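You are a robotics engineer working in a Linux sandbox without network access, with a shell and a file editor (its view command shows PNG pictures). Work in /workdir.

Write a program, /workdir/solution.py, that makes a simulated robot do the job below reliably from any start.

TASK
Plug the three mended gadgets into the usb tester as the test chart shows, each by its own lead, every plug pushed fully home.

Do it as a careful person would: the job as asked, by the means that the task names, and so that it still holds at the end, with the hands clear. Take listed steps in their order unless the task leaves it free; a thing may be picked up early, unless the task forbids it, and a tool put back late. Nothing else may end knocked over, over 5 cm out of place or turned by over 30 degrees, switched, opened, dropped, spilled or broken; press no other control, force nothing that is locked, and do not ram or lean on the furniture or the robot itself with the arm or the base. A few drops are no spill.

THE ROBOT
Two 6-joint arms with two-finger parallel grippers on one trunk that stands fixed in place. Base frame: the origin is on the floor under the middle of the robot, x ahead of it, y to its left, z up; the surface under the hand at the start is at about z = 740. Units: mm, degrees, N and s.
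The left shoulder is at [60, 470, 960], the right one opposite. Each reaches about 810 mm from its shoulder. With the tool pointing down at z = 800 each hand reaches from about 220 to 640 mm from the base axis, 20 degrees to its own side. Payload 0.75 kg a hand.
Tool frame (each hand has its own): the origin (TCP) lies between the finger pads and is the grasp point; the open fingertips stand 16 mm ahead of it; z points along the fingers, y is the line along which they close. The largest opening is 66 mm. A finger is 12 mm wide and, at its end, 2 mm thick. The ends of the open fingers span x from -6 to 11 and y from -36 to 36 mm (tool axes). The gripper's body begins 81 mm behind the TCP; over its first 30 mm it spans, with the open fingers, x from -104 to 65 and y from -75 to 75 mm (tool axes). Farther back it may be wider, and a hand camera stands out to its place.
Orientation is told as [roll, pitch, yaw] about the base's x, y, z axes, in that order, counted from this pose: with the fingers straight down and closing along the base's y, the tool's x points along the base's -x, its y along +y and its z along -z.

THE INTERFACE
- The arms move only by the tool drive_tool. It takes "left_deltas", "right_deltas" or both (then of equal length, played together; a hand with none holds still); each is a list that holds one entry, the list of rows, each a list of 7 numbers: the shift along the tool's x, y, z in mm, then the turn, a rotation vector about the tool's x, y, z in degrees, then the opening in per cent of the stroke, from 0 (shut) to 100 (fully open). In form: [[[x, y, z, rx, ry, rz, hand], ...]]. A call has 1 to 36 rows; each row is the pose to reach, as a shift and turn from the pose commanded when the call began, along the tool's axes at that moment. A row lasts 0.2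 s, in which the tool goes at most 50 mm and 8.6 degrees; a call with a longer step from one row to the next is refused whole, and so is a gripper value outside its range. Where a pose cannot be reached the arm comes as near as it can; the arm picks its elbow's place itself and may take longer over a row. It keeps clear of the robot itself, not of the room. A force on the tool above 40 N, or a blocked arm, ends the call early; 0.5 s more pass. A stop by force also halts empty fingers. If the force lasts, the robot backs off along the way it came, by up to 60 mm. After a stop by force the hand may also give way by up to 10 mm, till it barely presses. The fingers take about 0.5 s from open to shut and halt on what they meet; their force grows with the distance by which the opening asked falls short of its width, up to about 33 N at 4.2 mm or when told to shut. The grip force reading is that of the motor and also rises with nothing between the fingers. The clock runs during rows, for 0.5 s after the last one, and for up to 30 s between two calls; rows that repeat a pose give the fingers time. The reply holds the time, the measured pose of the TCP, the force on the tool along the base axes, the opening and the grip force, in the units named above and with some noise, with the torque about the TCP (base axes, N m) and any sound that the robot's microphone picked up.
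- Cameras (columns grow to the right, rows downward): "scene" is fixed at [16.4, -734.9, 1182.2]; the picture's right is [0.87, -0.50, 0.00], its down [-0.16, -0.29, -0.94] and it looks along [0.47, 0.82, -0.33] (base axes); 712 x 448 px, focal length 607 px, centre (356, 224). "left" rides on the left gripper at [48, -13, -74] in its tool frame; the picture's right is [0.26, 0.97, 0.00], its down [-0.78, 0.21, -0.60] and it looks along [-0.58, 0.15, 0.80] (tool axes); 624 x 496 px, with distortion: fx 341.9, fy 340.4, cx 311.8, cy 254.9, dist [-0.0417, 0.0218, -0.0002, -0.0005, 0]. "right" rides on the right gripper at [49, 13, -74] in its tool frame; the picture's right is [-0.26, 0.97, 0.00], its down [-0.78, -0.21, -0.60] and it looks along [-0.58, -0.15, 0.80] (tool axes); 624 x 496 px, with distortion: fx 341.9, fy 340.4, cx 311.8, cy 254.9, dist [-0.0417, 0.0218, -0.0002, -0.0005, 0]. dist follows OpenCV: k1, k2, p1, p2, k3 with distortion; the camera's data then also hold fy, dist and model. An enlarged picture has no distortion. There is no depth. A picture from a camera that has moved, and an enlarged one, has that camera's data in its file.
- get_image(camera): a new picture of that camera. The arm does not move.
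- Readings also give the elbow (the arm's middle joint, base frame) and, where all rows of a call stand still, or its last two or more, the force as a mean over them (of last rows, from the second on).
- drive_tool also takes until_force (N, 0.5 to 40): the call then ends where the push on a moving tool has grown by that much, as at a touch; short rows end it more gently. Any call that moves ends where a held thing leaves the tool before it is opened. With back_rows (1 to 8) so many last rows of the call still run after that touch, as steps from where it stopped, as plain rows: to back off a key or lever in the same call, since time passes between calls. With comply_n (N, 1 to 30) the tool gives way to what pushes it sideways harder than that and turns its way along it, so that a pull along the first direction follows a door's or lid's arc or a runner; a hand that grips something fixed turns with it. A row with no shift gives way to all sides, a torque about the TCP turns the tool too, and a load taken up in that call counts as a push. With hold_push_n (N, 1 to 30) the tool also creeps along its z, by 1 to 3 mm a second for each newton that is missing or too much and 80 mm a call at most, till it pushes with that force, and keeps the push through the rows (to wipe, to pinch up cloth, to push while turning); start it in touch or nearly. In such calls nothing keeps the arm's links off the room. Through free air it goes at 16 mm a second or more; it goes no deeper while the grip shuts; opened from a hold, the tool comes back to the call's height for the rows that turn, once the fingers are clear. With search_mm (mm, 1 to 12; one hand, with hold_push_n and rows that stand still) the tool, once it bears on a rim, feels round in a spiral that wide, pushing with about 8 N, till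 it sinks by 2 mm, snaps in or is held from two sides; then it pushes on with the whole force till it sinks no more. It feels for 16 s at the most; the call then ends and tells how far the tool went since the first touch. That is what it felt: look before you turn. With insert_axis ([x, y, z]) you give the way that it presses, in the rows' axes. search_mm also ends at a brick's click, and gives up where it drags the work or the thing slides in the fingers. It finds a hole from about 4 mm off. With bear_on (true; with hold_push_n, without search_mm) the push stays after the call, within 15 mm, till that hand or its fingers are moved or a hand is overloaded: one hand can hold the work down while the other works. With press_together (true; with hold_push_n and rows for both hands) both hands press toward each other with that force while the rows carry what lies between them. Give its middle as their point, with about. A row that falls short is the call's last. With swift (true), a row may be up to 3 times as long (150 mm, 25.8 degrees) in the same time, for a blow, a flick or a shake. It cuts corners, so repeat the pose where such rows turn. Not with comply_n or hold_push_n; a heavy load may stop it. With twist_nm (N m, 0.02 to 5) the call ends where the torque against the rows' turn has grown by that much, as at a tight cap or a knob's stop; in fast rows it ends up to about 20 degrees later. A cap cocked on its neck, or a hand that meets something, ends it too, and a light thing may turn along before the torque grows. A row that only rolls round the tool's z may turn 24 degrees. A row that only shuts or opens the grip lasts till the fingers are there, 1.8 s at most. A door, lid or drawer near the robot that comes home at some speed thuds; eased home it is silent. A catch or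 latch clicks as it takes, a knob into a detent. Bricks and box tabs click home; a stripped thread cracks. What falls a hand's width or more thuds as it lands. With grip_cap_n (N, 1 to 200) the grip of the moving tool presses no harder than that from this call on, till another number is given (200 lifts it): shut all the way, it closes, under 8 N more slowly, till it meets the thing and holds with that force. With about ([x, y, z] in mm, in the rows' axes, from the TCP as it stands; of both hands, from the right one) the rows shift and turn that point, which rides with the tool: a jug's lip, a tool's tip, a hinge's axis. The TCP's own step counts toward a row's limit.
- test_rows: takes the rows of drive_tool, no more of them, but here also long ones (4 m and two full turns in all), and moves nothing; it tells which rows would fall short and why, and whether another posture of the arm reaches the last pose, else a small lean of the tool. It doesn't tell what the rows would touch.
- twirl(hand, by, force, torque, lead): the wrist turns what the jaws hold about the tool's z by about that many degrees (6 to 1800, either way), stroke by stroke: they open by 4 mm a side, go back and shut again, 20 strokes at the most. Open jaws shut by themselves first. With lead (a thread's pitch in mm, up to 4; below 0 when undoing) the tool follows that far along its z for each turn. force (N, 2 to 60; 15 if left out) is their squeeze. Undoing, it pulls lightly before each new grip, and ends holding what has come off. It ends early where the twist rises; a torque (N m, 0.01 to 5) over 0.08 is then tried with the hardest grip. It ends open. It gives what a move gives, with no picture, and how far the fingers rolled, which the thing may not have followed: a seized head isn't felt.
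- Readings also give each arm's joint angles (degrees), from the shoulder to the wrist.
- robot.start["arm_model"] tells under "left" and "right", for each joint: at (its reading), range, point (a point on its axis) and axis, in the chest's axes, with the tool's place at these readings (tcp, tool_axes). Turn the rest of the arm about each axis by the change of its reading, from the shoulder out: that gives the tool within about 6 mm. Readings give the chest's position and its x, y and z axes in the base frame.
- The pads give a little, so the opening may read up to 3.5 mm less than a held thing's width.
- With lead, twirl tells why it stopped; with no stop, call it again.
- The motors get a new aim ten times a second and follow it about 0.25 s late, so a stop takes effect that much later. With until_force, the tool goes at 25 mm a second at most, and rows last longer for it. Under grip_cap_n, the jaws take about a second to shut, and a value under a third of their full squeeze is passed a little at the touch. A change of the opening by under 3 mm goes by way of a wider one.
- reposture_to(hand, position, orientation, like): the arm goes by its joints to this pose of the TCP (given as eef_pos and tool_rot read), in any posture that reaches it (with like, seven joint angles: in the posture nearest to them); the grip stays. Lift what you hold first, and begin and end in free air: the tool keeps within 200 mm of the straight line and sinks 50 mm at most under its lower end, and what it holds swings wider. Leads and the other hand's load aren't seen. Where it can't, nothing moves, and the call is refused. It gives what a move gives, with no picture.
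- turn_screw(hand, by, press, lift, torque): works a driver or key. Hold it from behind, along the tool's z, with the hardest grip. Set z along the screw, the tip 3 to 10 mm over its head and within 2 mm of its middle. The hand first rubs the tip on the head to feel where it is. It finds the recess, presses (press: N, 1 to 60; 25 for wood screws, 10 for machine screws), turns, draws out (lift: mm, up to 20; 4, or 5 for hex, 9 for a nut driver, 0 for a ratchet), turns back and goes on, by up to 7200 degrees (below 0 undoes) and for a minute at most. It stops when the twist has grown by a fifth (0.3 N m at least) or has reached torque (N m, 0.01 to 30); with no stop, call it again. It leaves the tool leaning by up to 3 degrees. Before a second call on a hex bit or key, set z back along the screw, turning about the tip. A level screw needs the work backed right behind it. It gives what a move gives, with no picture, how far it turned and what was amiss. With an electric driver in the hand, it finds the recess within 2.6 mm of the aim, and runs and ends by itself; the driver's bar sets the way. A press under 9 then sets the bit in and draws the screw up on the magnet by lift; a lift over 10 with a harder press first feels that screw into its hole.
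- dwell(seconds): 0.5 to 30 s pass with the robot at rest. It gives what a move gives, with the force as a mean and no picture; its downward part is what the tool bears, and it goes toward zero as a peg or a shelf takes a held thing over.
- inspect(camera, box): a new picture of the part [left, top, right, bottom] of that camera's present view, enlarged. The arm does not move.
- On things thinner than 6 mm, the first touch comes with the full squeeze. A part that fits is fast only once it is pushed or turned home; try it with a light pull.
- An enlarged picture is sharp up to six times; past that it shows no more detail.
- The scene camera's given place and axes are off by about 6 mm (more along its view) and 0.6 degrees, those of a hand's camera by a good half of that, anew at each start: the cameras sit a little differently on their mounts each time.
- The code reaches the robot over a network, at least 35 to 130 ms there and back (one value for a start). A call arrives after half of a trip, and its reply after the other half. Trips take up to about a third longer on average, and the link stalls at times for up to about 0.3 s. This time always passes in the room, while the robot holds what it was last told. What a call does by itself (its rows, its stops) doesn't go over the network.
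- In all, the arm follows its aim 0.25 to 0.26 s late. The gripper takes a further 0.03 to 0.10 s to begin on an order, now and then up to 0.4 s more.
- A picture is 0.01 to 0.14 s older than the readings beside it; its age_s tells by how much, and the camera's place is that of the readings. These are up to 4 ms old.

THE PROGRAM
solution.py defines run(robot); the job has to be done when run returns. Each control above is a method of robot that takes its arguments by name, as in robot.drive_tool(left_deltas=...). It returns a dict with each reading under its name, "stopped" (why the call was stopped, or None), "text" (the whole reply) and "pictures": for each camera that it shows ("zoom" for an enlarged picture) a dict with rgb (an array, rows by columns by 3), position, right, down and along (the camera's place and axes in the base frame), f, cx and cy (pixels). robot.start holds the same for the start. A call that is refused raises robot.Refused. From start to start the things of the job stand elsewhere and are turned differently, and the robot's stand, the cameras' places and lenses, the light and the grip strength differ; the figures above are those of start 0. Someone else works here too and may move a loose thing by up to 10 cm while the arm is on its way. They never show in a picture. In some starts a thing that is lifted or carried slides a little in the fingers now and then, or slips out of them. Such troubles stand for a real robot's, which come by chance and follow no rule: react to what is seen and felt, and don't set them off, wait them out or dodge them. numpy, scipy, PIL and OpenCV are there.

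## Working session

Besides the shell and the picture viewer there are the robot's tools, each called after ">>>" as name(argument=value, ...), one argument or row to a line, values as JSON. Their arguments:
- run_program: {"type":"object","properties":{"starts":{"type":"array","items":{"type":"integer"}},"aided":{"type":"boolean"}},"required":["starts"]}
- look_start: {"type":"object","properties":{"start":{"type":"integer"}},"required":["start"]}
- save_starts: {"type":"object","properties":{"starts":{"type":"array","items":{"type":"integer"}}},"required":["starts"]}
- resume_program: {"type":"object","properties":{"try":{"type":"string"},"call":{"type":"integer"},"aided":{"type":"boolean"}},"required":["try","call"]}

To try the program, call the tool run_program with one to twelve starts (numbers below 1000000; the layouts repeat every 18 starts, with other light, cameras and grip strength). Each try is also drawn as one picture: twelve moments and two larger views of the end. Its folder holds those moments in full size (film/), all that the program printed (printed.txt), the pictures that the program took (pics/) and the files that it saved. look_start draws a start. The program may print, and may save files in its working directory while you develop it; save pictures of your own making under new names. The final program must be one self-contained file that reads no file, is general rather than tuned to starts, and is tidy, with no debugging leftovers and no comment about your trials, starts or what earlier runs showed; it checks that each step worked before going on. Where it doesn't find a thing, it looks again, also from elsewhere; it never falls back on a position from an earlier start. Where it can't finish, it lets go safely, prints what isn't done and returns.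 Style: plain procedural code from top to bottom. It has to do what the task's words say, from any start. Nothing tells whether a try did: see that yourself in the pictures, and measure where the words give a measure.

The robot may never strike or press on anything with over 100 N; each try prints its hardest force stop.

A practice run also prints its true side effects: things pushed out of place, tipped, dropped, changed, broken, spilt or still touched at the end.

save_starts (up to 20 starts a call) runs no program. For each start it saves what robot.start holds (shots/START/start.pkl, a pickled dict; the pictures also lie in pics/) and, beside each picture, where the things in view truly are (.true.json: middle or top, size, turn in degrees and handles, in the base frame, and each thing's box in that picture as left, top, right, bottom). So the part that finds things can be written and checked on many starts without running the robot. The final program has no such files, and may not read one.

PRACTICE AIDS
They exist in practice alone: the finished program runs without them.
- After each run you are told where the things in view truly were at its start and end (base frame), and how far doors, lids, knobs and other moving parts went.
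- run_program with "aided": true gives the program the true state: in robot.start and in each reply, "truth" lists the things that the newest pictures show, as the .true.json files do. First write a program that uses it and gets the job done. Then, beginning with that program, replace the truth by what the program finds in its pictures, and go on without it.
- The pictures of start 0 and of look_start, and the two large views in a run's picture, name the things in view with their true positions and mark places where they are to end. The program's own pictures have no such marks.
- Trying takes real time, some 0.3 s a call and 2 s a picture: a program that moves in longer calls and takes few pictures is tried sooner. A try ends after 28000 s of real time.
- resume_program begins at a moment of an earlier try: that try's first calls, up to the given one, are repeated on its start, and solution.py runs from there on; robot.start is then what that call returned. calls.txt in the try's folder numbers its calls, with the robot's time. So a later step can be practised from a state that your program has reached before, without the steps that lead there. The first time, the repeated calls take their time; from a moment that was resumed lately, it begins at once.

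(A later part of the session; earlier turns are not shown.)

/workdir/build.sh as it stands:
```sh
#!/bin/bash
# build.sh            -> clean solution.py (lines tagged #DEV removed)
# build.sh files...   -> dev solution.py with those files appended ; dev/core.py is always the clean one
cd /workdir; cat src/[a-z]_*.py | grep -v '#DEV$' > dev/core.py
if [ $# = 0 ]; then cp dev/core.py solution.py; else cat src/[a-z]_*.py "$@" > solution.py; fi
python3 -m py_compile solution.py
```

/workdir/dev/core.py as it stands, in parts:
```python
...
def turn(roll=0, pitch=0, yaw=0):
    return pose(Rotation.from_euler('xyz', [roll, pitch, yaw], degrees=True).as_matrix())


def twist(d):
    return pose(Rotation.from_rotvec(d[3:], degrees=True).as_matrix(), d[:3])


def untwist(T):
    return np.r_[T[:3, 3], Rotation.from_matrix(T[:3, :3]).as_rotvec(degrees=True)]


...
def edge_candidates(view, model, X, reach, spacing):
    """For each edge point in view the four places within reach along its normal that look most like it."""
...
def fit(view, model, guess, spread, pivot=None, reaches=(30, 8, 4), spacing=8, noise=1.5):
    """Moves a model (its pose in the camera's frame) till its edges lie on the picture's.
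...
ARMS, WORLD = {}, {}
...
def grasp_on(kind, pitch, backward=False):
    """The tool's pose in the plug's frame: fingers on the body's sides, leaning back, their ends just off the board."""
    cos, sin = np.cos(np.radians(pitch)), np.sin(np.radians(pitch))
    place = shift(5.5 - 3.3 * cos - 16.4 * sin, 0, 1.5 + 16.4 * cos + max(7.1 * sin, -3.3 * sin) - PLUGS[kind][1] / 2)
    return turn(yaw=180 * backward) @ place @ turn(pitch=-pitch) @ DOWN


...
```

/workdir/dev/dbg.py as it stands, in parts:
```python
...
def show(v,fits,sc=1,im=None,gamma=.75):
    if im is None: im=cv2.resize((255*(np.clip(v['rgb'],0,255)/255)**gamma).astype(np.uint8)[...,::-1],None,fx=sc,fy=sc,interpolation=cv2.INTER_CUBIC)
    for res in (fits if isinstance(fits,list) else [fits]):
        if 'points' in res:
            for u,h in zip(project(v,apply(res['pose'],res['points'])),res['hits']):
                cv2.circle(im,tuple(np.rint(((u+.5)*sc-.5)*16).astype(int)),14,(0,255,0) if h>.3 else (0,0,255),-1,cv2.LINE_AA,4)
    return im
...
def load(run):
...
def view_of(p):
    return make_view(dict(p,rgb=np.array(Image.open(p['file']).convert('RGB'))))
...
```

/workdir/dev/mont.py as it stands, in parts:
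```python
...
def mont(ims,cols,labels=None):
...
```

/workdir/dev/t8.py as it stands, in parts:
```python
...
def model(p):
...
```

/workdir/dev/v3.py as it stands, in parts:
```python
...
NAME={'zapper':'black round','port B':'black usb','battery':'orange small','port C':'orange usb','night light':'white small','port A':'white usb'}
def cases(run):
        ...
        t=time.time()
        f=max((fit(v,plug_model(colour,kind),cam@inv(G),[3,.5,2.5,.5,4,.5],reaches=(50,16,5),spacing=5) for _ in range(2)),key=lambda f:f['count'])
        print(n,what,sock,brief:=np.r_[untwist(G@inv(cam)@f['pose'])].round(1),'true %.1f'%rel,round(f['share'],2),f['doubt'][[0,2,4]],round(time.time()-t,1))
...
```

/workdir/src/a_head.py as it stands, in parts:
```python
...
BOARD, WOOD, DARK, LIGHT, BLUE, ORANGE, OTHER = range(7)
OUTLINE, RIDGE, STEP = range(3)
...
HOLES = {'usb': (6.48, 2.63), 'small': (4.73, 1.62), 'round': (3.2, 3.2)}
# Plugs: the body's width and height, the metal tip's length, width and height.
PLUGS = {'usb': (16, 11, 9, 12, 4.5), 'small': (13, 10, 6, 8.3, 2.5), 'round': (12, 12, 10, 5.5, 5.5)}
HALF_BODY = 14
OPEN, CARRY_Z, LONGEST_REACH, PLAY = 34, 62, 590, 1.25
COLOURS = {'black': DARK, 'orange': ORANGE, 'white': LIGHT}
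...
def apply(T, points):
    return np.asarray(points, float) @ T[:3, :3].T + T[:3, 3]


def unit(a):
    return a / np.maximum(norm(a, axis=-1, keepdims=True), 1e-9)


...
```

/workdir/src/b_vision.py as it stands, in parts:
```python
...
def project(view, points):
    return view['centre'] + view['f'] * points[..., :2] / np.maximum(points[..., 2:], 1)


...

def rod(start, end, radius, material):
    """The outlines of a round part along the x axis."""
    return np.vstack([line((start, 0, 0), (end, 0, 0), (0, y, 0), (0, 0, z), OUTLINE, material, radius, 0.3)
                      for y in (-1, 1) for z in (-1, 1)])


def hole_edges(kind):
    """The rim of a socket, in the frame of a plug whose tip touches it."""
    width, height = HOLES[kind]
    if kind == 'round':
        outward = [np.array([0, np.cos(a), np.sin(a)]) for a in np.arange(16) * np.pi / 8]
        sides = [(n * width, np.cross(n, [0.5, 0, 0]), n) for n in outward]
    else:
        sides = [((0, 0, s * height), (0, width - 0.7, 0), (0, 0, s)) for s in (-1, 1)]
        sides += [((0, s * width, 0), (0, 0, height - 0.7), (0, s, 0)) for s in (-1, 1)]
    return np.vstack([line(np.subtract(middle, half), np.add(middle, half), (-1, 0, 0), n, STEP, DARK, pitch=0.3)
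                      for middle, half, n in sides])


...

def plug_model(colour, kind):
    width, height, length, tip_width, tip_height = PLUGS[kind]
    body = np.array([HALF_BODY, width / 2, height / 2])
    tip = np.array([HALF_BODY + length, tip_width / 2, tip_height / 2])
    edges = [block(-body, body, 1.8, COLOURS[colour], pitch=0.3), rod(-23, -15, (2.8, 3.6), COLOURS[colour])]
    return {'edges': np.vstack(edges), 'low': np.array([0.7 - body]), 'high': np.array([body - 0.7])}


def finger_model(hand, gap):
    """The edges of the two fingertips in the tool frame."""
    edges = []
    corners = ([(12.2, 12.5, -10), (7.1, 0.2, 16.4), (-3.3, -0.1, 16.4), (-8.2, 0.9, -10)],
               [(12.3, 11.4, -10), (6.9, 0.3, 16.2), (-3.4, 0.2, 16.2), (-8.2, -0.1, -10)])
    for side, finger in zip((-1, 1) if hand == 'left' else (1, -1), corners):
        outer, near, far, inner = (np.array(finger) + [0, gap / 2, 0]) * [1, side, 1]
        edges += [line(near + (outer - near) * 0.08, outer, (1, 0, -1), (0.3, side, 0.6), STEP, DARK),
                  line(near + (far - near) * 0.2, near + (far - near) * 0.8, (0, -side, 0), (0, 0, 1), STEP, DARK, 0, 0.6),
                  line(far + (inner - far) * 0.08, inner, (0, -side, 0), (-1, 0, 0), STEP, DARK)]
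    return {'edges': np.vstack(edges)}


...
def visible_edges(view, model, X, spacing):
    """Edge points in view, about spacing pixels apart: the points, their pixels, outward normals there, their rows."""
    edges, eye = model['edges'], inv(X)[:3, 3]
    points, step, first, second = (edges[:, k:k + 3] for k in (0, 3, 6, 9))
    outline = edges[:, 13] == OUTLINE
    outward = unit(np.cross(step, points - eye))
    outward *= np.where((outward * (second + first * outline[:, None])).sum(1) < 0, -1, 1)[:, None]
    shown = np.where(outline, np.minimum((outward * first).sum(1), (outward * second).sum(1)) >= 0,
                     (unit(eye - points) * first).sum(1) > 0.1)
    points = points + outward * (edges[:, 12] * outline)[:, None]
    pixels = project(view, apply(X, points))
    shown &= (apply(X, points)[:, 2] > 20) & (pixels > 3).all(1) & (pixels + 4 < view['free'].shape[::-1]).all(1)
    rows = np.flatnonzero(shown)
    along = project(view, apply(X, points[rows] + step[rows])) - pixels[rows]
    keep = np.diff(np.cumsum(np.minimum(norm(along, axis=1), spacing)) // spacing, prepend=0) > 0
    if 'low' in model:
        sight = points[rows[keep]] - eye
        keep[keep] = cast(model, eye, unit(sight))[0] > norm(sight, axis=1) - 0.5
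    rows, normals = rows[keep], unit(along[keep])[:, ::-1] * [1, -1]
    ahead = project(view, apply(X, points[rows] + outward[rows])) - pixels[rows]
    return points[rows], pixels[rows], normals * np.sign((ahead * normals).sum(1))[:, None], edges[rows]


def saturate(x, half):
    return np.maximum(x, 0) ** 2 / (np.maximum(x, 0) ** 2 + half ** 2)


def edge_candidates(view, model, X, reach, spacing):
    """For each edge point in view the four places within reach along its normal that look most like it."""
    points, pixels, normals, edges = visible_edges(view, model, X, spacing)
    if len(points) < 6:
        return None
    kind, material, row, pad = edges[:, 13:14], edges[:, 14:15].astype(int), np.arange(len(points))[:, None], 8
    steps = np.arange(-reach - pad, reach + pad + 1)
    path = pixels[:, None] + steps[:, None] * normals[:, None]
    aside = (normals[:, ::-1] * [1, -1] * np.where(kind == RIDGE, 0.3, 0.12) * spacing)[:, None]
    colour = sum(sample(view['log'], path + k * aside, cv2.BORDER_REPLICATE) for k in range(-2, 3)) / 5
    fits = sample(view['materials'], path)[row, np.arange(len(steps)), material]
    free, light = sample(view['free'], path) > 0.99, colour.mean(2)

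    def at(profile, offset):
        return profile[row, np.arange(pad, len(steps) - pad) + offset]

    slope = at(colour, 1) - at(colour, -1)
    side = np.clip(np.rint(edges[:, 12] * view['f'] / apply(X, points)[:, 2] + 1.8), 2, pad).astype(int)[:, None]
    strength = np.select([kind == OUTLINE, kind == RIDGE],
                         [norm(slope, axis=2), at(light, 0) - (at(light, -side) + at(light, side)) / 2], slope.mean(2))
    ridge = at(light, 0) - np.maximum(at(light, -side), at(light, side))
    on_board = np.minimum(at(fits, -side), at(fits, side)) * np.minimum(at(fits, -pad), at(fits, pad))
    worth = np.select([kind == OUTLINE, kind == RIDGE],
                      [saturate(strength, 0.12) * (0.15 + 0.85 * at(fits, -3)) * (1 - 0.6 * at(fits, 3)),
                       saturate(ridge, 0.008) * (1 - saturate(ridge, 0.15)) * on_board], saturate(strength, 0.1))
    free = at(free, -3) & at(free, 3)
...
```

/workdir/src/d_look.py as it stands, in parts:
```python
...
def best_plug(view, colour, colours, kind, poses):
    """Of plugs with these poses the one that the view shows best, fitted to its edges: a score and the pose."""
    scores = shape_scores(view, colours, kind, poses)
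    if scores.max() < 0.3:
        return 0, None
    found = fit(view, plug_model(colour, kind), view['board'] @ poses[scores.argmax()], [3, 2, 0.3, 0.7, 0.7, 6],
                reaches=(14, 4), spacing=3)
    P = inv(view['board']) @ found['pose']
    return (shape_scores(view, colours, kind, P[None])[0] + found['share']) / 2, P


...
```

View /workdir/v/a.png

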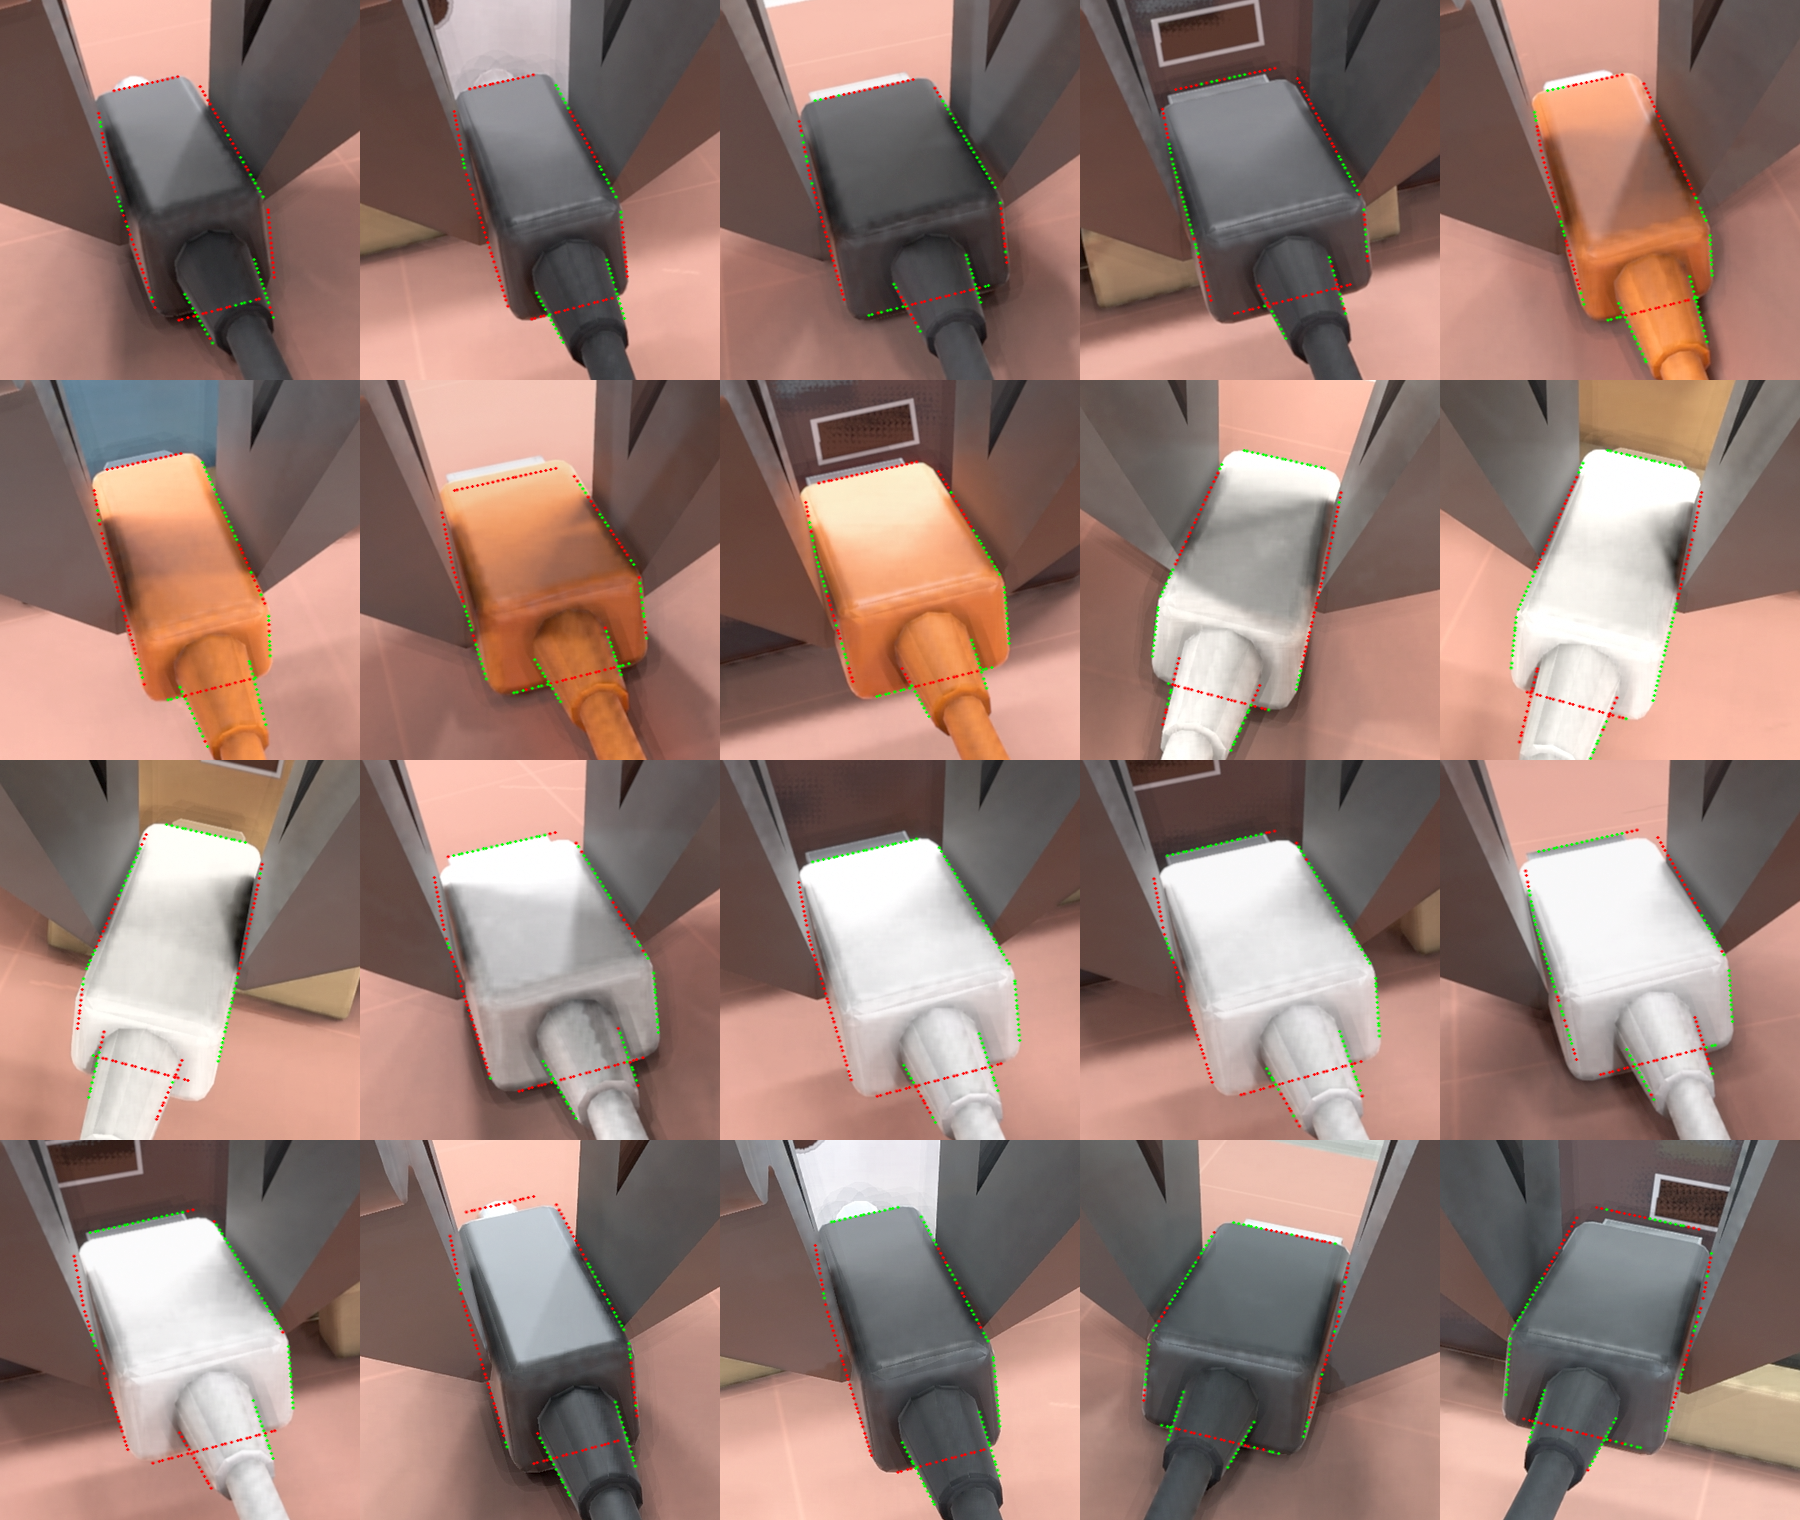

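```bash
cd /workdir && python3 - <<'E'
s=open('src/b_vision.py').read()
a=s.index('def rod('); b=s.index('def hole_edges')
s=s[:a]+s[b:]
a=s.index('def plug_model'); b=s.index('def finger_model')
s=s[:a]+'''def plug_model(kind, material):
    """A plug's body, its sleeve and its metal tip: for each the points whose hull it is, and its material."""
    width, height, length, tip_width, tip_height = PLUGS[kind]
    around, up = np.meshgrid(np.radians(np.arange(0.1, 360, 10)), np.radians(np.arange(-89.9, 91, 15)))
    ball = np.c_[np.sin(up.ravel()), (np.cos(up) * np.cos(around)).ravel(), (np.cos(up) * np.sin(around)).ravel()]
    ring = np.c_[np.zeros(36), np.cos(around[0]), np.sin(around[0])]
    body = np.sign(ball) * (np.array([HALF_BODY, width / 2, height / 2]) - CORNER) + CORNER * ball
    sleeve = np.vstack([ring * SLEEVE[0] - [HALF_BODY, 0, 0], ring * SLEEVE[1] - [HALF_BODY + SLEEVE[2], 0, 0]])
    section = (ring if kind == 'round' else np.sign(ring)) * [0, tip_width / 2, tip_height / 2]
    tip = np.vstack([section + [HALF_BODY, 0, 0], section + [HALF_BODY + length, 0, 0]])
    return {'parts': [(sleeve, material), (body, material), (tip, OTHER)]}


'''+s[b:]
a=s.index('def saturate')
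s=s[:a]+'''def visible_outlines(view, model, X, spacing):
    """The same for a model made of convex parts, each of which hides those listed after it."""
    found, hulls = [], []
    for corners, material in model['parts']:
        hull = cv2.convexHull(project(view, apply(X, corners)).astype(np.float32), returnPoints=False)[:, 0]
        corners = corners[np.r_[hull, hull[0]]]
        outline = project(view, apply(X, corners))
        way = np.r_[0, np.cumsum(norm(np.diff(outline, axis=0), axis=1))]
        outward, places = unit(np.diff(outline, axis=0))[:, ::-1] * [1, -1], np.arange(0.1, way[-1], spacing)
        points = np.array([np.interp(places, way, column) for column in corners.T]).T
        pixels, normals = project(view, apply(X, points)), outward[np.searchsorted(way, places) - 1]
        shown = (pixels > 3).all(1) & (pixels + 4 < view['free'].shape[::-1]).all(1)
        for other, sides in hulls:
            shown &= ((pixels[:, None] - other) * sides).sum(2).max(1) > 2
        hulls.append((outline[:-1], outward))
        found.append(np.c_[points, pixels, normals, np.tile([0, OUTLINE, material], (len(points), 1))][shown])
    return np.split(np.vstack(found), [3, 5, 7], axis=1)


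'''+s[a:]
s=s.replace("normals * np.sign((ahead * normals).sum(1))[:, None], edges[rows]","normals * np.sign((ahead * normals).sum(1))[:, None], edges[rows, 12:]")
s=s.replace("points, pixels, normals, edges = visible_edges(view, model, X, spacing)","points, pixels, normals, traits = (visible_outlines if 'parts' in model else visible_edges)(view, model, X, spacing)")
s=s.replace("edges[:, 13:14], edges[:, 14:15].astype(int)","traits[:, 1:2], traits[:, 2:].astype(int)").replace("np.rint(edges[:, 12] * view['f']","np.rint(traits[:, 0] * view['f']")
open('src/b_vision.py','w').write(s)
s=open('src/a_head.py').read()
s=s.replace("HALF_BODY = 14\n","HALF_BODY, CORNER, SLEEVE = 14, 1.8, (3.7, 2.7, 10)\n")
open('src/a_head.py','w').write(s)
for f in ('src/d_look.py','src/f_job.py'):
    s=open(f).read().replace("plug_model(colour, kind)","plug_model(kind, COLOURS[colour])"); open(f,'w').write(s)
s=open('dev/v3.py').read().replace("plug_model(colour,kind)","plug_model(kind,OTHER)").replace("[3,.5,2.5,.5,4,.5]","[3,.8,2.5,.5,4,.7]"); open('dev/v3.py','w').write(s)
E
./build.sh dev/hook.py; python3 dev/v3.py 008_start4 008_start1
```

```text
24 gripped zapper [ 3.2 -1.  -3.  -0.3 -2.9  1.1] true -0.4 0.26 [0.3  0.2  0.28] 0.2
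28 standoff zapper [ 2.5 -0.7 -2.6 -0.3 -5.1  0.4] true -3.4 0.28 [0.28 0.2  0.29] 0.2
50 gripped port B [ 4.4 -1.3 -2.2 -0.3 -4.  -0.3] true -1.1 0.28 [0.25 0.17 0.25] 0.2
54 standoff port B [ 2.5 -1.2 -1.7 -0.2 -0.9 -1. ] true -0.9 0.26 [0.27 0.18 0.17] 0.3
75 gripped battery [ 2.  -0.7 -1.7 -0.1  0.3 -0.3] true 0.5 0.29 [0.23 0.23 0.25] 0.2
79 standoff battery [ 2.8 -0.8 -2.4 -0.1 -1.5 -0.2] true 0.9 0.3 [0.23 0.23 0.3 ] 0.2
102 gripped port C [ 1.3 -0.3  1.2  0.1  2.  -0.2] true -1.6 0.27 [0.26 0.17 0.18] 0.2
106 standoff port C [ 1.2 -0.5  0.5  0.2  1.   0. ] true -0.5 0.28 [0.23 0.15 0.16] 0.2
135 gripped night light [-3.4  0.1  0.3 -0.1  0.7  0.4] true -1.1 0.29 [0.22 0.16 0.2 ] 0.2
139 standoff night light [-1.6  0.2 -0.9 -0.1 -2.4  0.2] true -4.0 0.24 [0.27 0.2  0.32] 0.2
155 standoff night light [-1.8  0.1 -0.8 -0.2 -4.4  0.4] true -6.7 0.24 [0.26 0.19 0.31] 0.2
178 gripped port A [-4.3 -0.4 -0.2  0.1  2.5 -0.4] true 0.8 0.29 [0.19 0.13 0.15] 0.2
182 standoff port A [-3.9 -0.4 -0.4  0.  -1.   0.1] true -2.0 0.28 [0.2  0.13 0.21] 0.2
202 standoff port A [-4.2 -0.4 -0.2  0.1  0.3  0.2] true -0.5 0.29 [0.2  0.12 0.19] 0.2
335 gripped port A [-2.  -0.4  0.4  0.4  2.1 -0.3] true 0.2 0.28 [0.22 0.15 0.16] 0.2
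339 standoff port A [-2.  -0.4  0.4  0.4  1.9 -0.2] true -0.0 0.28 [0.21 0.14 0.16] 0.2
14 gripped zapper [ 2.6 -0.5 -4.  -0.1 -2.2 -0.5] true 0.3 0.29 [0.22 0.18 0.26] 0.2
18 standoff zapper [ 2.1 -0.4 -3.6  0.1 -1.3 -0.4] true -0.0 0.28 [0.22 0.18 0.26] 0.2
41 gripped port B [ 2.3  0.7 -1.3 -0.4 -1.   0.1] true -0.0 0.29 [0.25 0.16 0.24] 0.2
45 standoff port B [ 2.4  0.7 -1.3 -0.3 -1.4  0.2] true -0.2 0.27 [0.24 0.15 0.19] 0.2
70 gripped battery [ 1.2 -0.6 -1.8 -0.  -1.2  0.5] true -0.6 0.27 [0.22 0.18 0.19] 0.2
74 standoff battery [ 0.7 -0.3 -1.2  0.1 -0.5  0. ] true -1.0 0.27 [0.22 0.18 0.2 ] 0.2
93 gripped port C [-0.   0.7 -0.2  0.3  0.4 -0.4] true -0.3 0.25 [0.25 0.14 0.16] 0.2
97 standoff port C [-0.2  0.7 -0.1  0.2  0.6  0.1] true -0.4 0.3 [0.24 0.13 0.15] 0.2
118 gripped night light [ 0.5  0.6  0.6 -0.1 -0.8  0.1] true -0.2 0.34 [0.28 0.17 0.23] 0.2
122 standoff night light [-0.1  0.5  1.  -0.1 -0.2  0.2] true 0.2 0.31 [0.29 0.17 0.24] 0.3
142 gripped port A [-2.6  0.3 -3.5  0.3  3.9  0.4] true -0.4 0.21 [0.25 0.17 0.18] 0.2
146 standoff port A [-2.7  0.3 -3.6  0.3  4.1  0. ] true -0.1 0.22 [0.27 0.16 0.19] 0.2
```

View /workdir/v/a.png

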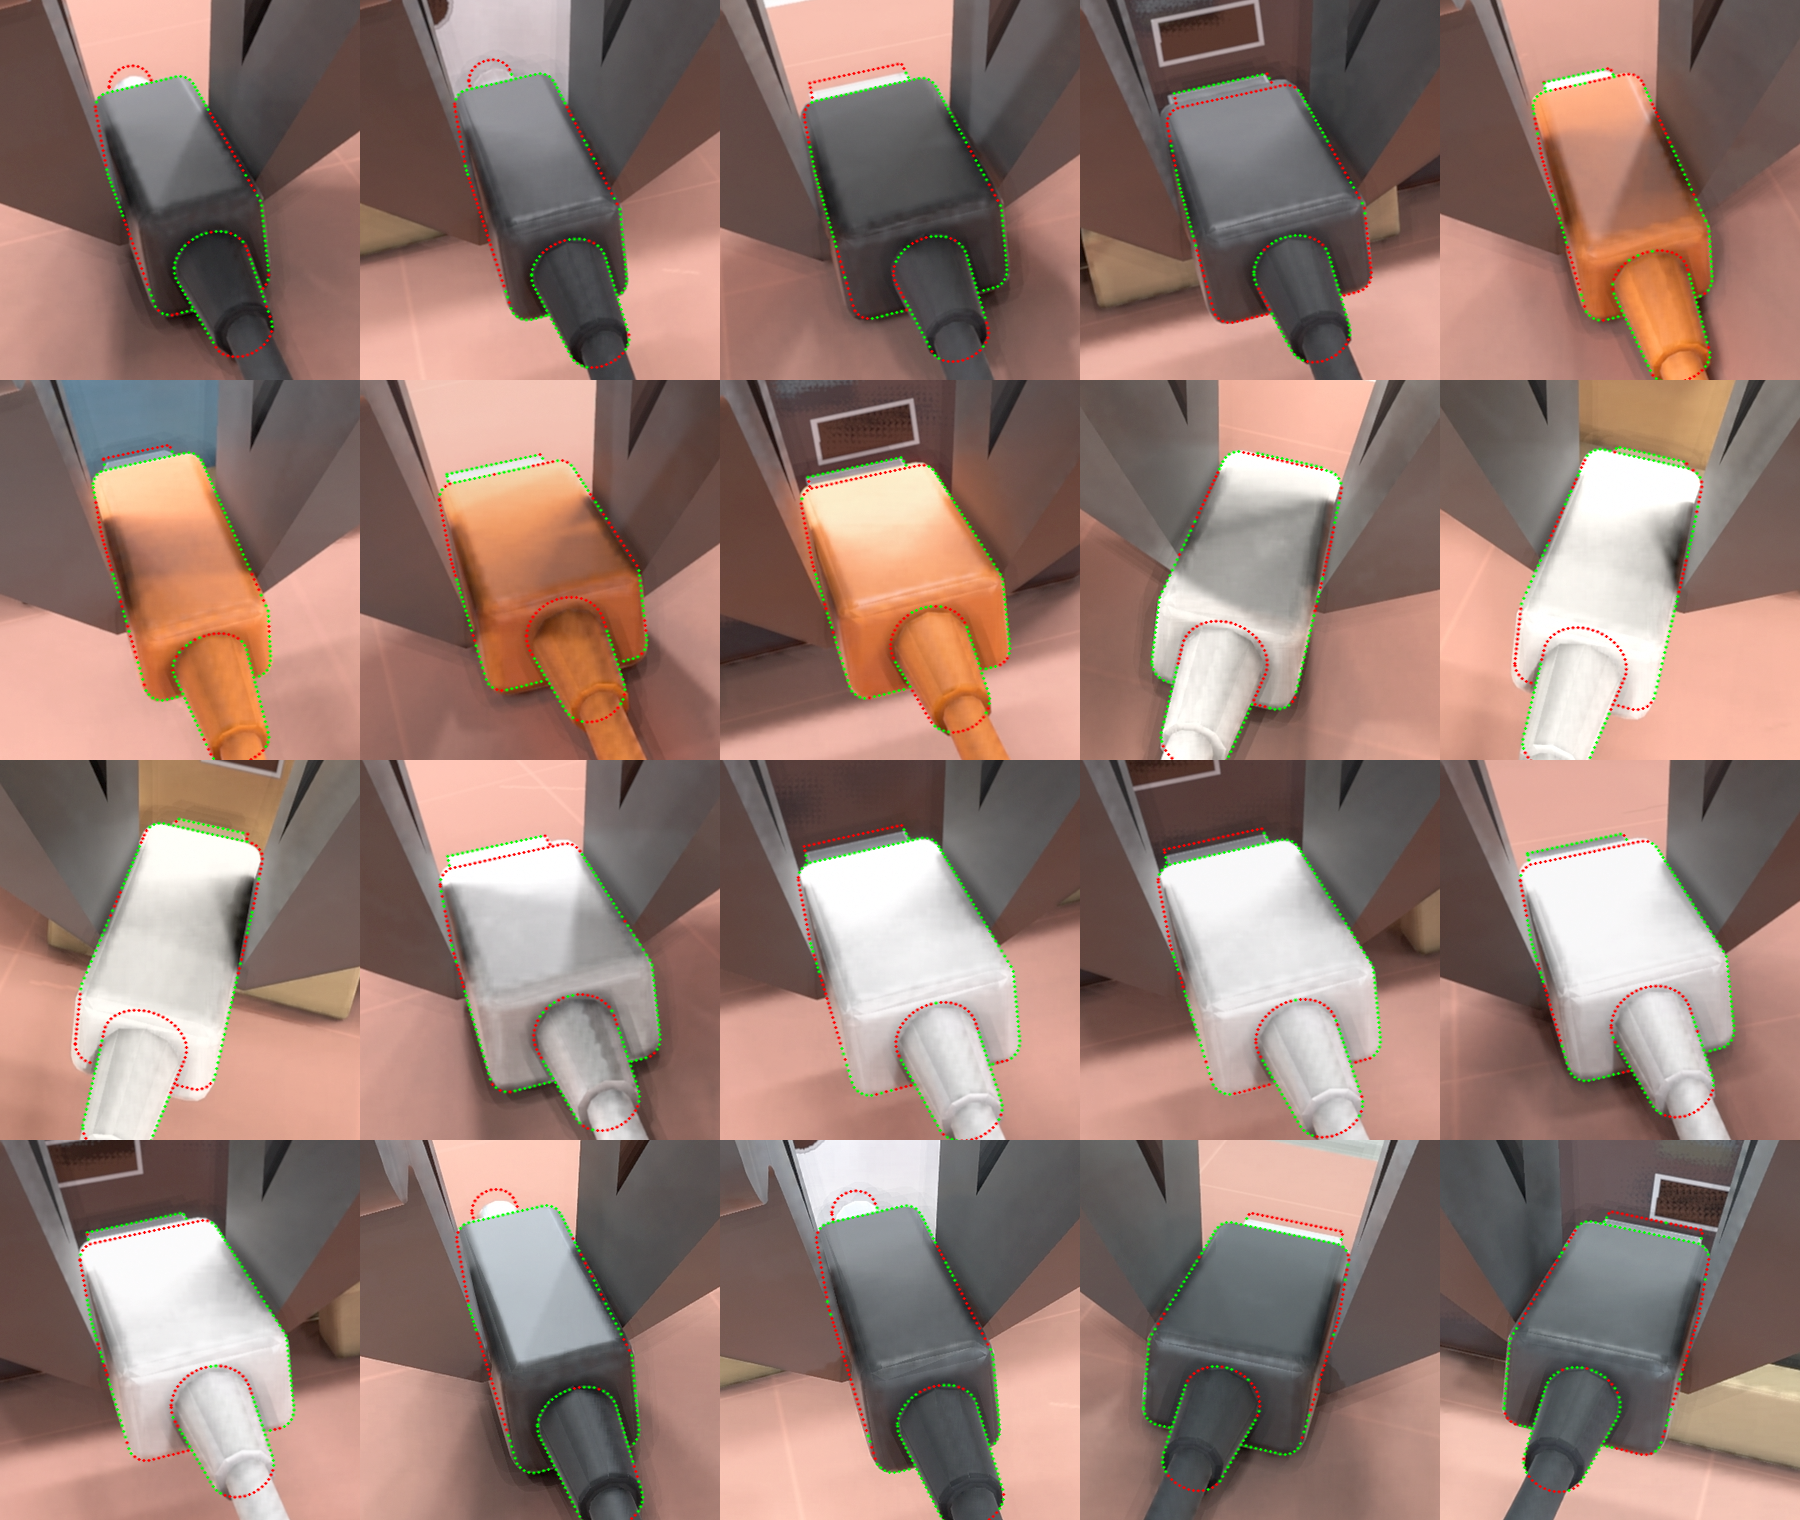

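```bash
cd /workdir && cat > dev/v4.py <<'E'
from v3 import *
from scipy.optimize import least_squares
names=['hb','corner','s0','s1','sl','uw','uh','ul','utw','uth','sw','sh','sl_','stw','sth','rw','rh','rl','rt']
D0=np.array([14,1.8,3.7,2.7,10, 16,11,8,12,4.5, 13,10,5.5,8.3,2.5, 12,12,8,5.5])
SD=np.array([.5,.5,.3,.3,.7, .03,.2,2,.2,.1, .03,.2,2,.2,.1, .03,.2,2,.3])
def setd(d):
    core.HALF_BODY,core.CORNER,core.SLEEVE=d[0],d[1],tuple(d[2:5])
    core.PLUGS.update(usb=tuple(d[5:10]),small=tuple(d[10:15]),round=(*d[15:19],d[18]))
C=[]
for run in sys.argv[1:]:
    for run,n,what,sock,hand,p,rel,pz,pm in cases(run):
        colour,kind=NAME[sock].split(); C.append(dict(n=n,what=what,sock=sock,kind=kind,v=view_of(pz),cam=inv(ARMS[hand]['mount']),G=grasp_on(kind,p),rel=rel))
d=D0.copy()
def sd(v,part,X,q):
    o=project(v,apply(X,part)); o=o[cv2.convexHull(o.astype(np.float32),returnPoints=False)[:,0]]
    e=np.roll(o,-1,0)-o; ok=norm(e,axis=1)>1e-3; n=unit(e)[:,::-1]*[1,-1]
    return ((q[:,None]-o[ok])*n[ok]).sum(2).max(1)
for it in range(4):
    setd(d); M={k:core.plug_model(k,OTHER) for k in PLUGS}
    H=np.diag(SD**-2); g=-(d-D0)/SD**2
    Md=[]
    for j in range(len(d)):
        e=d.copy(); e[j]+=.02; setd(e); Md.append({k:core.plug_model(k,OTHER) for k in PLUGS})
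    setd(d)
    for c in C:
        v=c['v']; X0=c['cam']@inv(c['G'])@turn(pitch=c['rel'])
        f=max((fit(v,M[c['kind']],X0,[3,.8,2.5,.4,.3,.5],reaches=(50,16,5),spacing=5) for _ in range(2)),key=lambda f:f['count']); c['f']=f; X=f['pose']
        pts,px,nn,off,w=edge_candidates(v,M[c['kind']],X,8,4)
        w=w*np.exp(-(off/4)**2); k=w.argmax(1); r=np.arange(len(k)); q=px+nn*off[r,k][:,None]; w=w[r,k]
        part=np.argmin([abs(sd(v,P,X,px)) for P,_ in M[c['kind']]['parts']],0)
        def res(m,X): return np.choose(part,[sd(v,P,X,q) for P,_ in m[c['kind']]['parts']])
        r0=res(M,X); w=w/(1+(r0/1.0)**2)/4
        A=np.array([(res(m,X)-r0)/.02 for m in Md]).T; B=np.array([(res(M,X@twist(.02*e))-r0)/.02 for e in np.eye(6)]).T
        s=np.array([5,2,5,.5,.6,.5]); Hb=B.T@(B*w[:,None])+np.diag(s**-2); gb=-B.T@(w*r0)-untwist(inv(X0)@X)/s**2
        AB=A.T@(B*w[:,None]); H+=A.T@(A*w[:,None])-AB@np.linalg.solve(Hb,AB.T); g+=-A.T@(w*r0)-AB@np.linalg.solve(Hb,gb)
    d=d+np.linalg.solve(H,g)*1.3; print(np.mean([c['f']['share'] for c in C]).round(3),*[f'{n}={x:.2f}' for n,x in zip(names,d)])
print(np.sqrt(np.diag(inv(H))))
cv2.imwrite('v/a.png',mont([show(c['v'],c['f'])[60:440,130:490][::-1,::-1] for c in C[:20]],5))
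E
python3 dev/v4.py 008_start4 008_start1; python3 -c "
import json
for t in json.load(open('shots/0/pics/000_scene.true.json'))['things']:
    if 'plug' in t['name']: print(t['name'],t['size'])"
```

```text
0.286 hb=14.06 corner=1.88 s0=3.67 s1=2.62 sl=10.08 uw=16.00 uh=11.05 ul=7.44 utw=12.01 uth=4.50 sw=13.01 sh=10.06 sl_=5.61 stw=8.26 sth=2.49 rw=11.99 rh=12.05 rl=7.88 rt=5.54
0.306 hb=14.07 corner=1.97 s0=3.63 s1=2.59 sl=10.05 uw=16.00 uh=11.05 ul=7.21 utw=12.04 uth=4.50 sw=13.01 sh=10.09 sl_=5.51 stw=8.25 sth=2.49 rw=11.99 rh=12.06 rl=7.81 rt=5.51
0.31 hb=14.09 corner=2.04 s0=3.60 s1=2.58 sl=10.00 uw=16.00 uh=11.04 ul=7.12 utw=12.03 uth=4.50 sw=13.01 sh=10.09 sl_=5.44 stw=8.24 sth=2.49 rw=11.99 rh=12.04 rl=7.68 rt=5.51
0.315 hb=14.09 corner=2.09 s0=3.58 s1=2.58 sl=9.95 uw=16.00 uh=11.03 ul=7.05 utw=12.03 uth=4.50 sw=13.01 sh=10.08 sl_=5.39 stw=8.24 sth=2.49 rw=11.99 rh=12.02 rl=7.60 rt=5.50
[0.05 0.05 0.02 0.02 0.06 0.03 0.07 0.14 0.11 0.1  0.03 0.09 0.14 0.16 0.1  0.03 0.12 0.34 0.25]
white small plug [13.0, 10.0, 44.0]
white usb plug [16.0, 11.0, 47.0]
orange usb plug [16.0, 11.0, 47.0]
orange small plug [13.0, 10.0, 44.0]
black usb plug [16.0, 11.0, 47.0]
black round plug [12.0, 12.0, 48.0]
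```

```bash
cd /workdir && python3 - <<'E'
s=open('src/a_head.py').read()
s=s.replace("14, 1.8, (3.7, 2.7, 10)","14, 2.05, (3.57, 2.57, 10)")
s=s.replace("""# Plugs: the body's width and height, the metal tip's length, width and height.
PLUGS = {'usb': (16, 11, 9, 12, 4.5), 'small': (13, 10, 6, 8.3, 2.5), 'round': (12, 12, 10, 5.5, 5.5)}""",
"""# Plugs: the body's width and height; the metal tip's length, width and height, and its length up to its chamfer.
PLUGS = {'usb': (16, 11, 9, 12, 4.5, 7), 'small': (13, 10, 6, 8.3, 2.5, 5.3), 'round': (12, 12, 10, 5.5, 5.5, 7.6)}""")
open('src/a_head.py','w').write(s)
s=open('src/b_vision.py').read()
s=s.replace("width, height, length, tip_width, tip_height = PLUGS[kind]","width, height, _, tip_width, tip_height, length = PLUGS[kind]")
open('src/b_vision.py','w').write(s)
E
./build.sh dev/hook.py; python3 dev/v3.py 008_start4 008_start1
```

```text
24 gripped zapper [ 1.4 -0.7 -1.8 -0.4 -1.6  0.8] true -0.4 0.27 [0.31 0.2  0.24] 0.4
28 standoff zapper [ 0.6 -0.5 -1.4 -0.  -4.1  0.2] true -3.4 0.27 [0.28 0.18 0.25] 0.3
50 gripped port B [ 1.  -0.6 -0.  -0.1 -1.7 -0.4] true -1.1 0.3 [0.24 0.15 0.18] 0.4
54 standoff port B [-0.6 -0.5  0.7 -0.1 -1.2 -0.2] true -0.9 0.3 [0.23 0.14 0.16] 0.4
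75 gripped battery [ 0.5 -0.3 -0.3  0.2  0.2  0. ] true 0.5 0.3 [0.23 0.21 0.24] 0.4
79 standoff battery [ 1.3 -0.6 -1.  -0.1 -0.5 -0.3] true 0.9 0.31 [0.23 0.22 0.26] 0.3
102 gripped port C [ 1.6 -0.4  0.8  0.4 -1.2  0.5] true -1.6 0.29 [0.24 0.15 0.17] 0.4
106 standoff port C [ 1.5 -0.5  0.5  0.4 -1.2  0.7] true -0.5 0.35 [0.23 0.15 0.17] 0.3
135 gripped night light [-3.7  0.1  0.5 -0.2 -0.8  0.2] true -1.1 0.36 [0.2  0.13 0.22] 0.3
139 standoff night light [-3.2  0.2 -0.2 -0.  -4.   0.3] true -4.0 0.29 [0.23 0.17 0.3 ] 0.3
155 standoff night light [-3.7  0.1  0.1  0.2 -5.4  0.6] true -6.7 0.26 [0.24 0.16 0.35] 0.4
178 gripped port A [-4.7 -0.3  0.3  0.1  0.7 -0.1] true 0.8 0.32 [0.19 0.12 0.16] 0.5
182 standoff port A [-4.6 -0.3  0.   0.1 -1.6  0.3] true -2.0 0.32 [0.19 0.12 0.18] 0.4
202 standoff port A [-4.9 -0.3  0.2  0.2 -0.4  0.4] true -0.5 0.32 [0.18 0.12 0.18] 0.5
335 gripped port A [-2.8 -0.2  1.1  0.6  0.4  0.2] true 0.2 0.33 [0.21 0.14 0.19] 0.4
339 standoff port A [-2.6 -0.3  1.   0.6  0.1  0.3] true -0.0 0.32 [0.21 0.13 0.18] 0.3
14 gripped zapper [ 1.1 -0.2 -2.9 -0.1 -1.  -0.8] true 0.3 0.28 [0.23 0.18 0.22] 0.3
18 standoff zapper [ 0.2 -0.  -2.2  0.5 -0.1 -0.5] true -0.0 0.32 [0.21 0.17 0.22] 0.3
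41 gripped port B [ 1.2  0.6 -0.6 -0.3 -0.9 -0. ] true -0.0 0.31 [0.24 0.15 0.17] 0.3
45 standoff port B [ 0.2  0.5 -0.  -0.1 -0.3  0.7] true -0.2 0.32 [0.23 0.14 0.16] 0.3
70 gripped battery [-0.9 -0.1 -0.1  0.  -0.8  0.8] true -0.6 0.28 [0.2  0.15 0.18] 0.4
74 standoff battery [-0.4 -0.1 -0.4  0.1 -1.   0.2] true -1.0 0.3 [0.21 0.16 0.2 ] 0.4
93 gripped port C [-0.7  0.6  0.3  0.4 -0.5 -0.6] true -0.3 0.3 [0.25 0.12 0.21] 0.3
97 standoff port C [-1.9  0.2  1.1  0.2 -0.3 -0.5] true -0.4 0.34 [0.23 0.11 0.19] 0.3
118 gripped night light [-1.3  0.3  1.7 -0.1 -0.   0.2] true -0.2 0.36 [0.26 0.15 0.22] 0.4
122 standoff night light [-1.5  0.2  1.9 -0.   0.3  0.3] true 0.2 0.33 [0.27 0.15 0.24] 0.2
142 gripped port A [-4.5  0.2 -3.1  0.2 -0.1  0.1] true -0.4 0.33 [0.18 0.12 0.16] 0.4
146 standoff port A [-4.7  0.2 -3.1  0.3  0.1 -0.5] true -0.1 0.34 [0.18 0.12 0.17] 0.2
```

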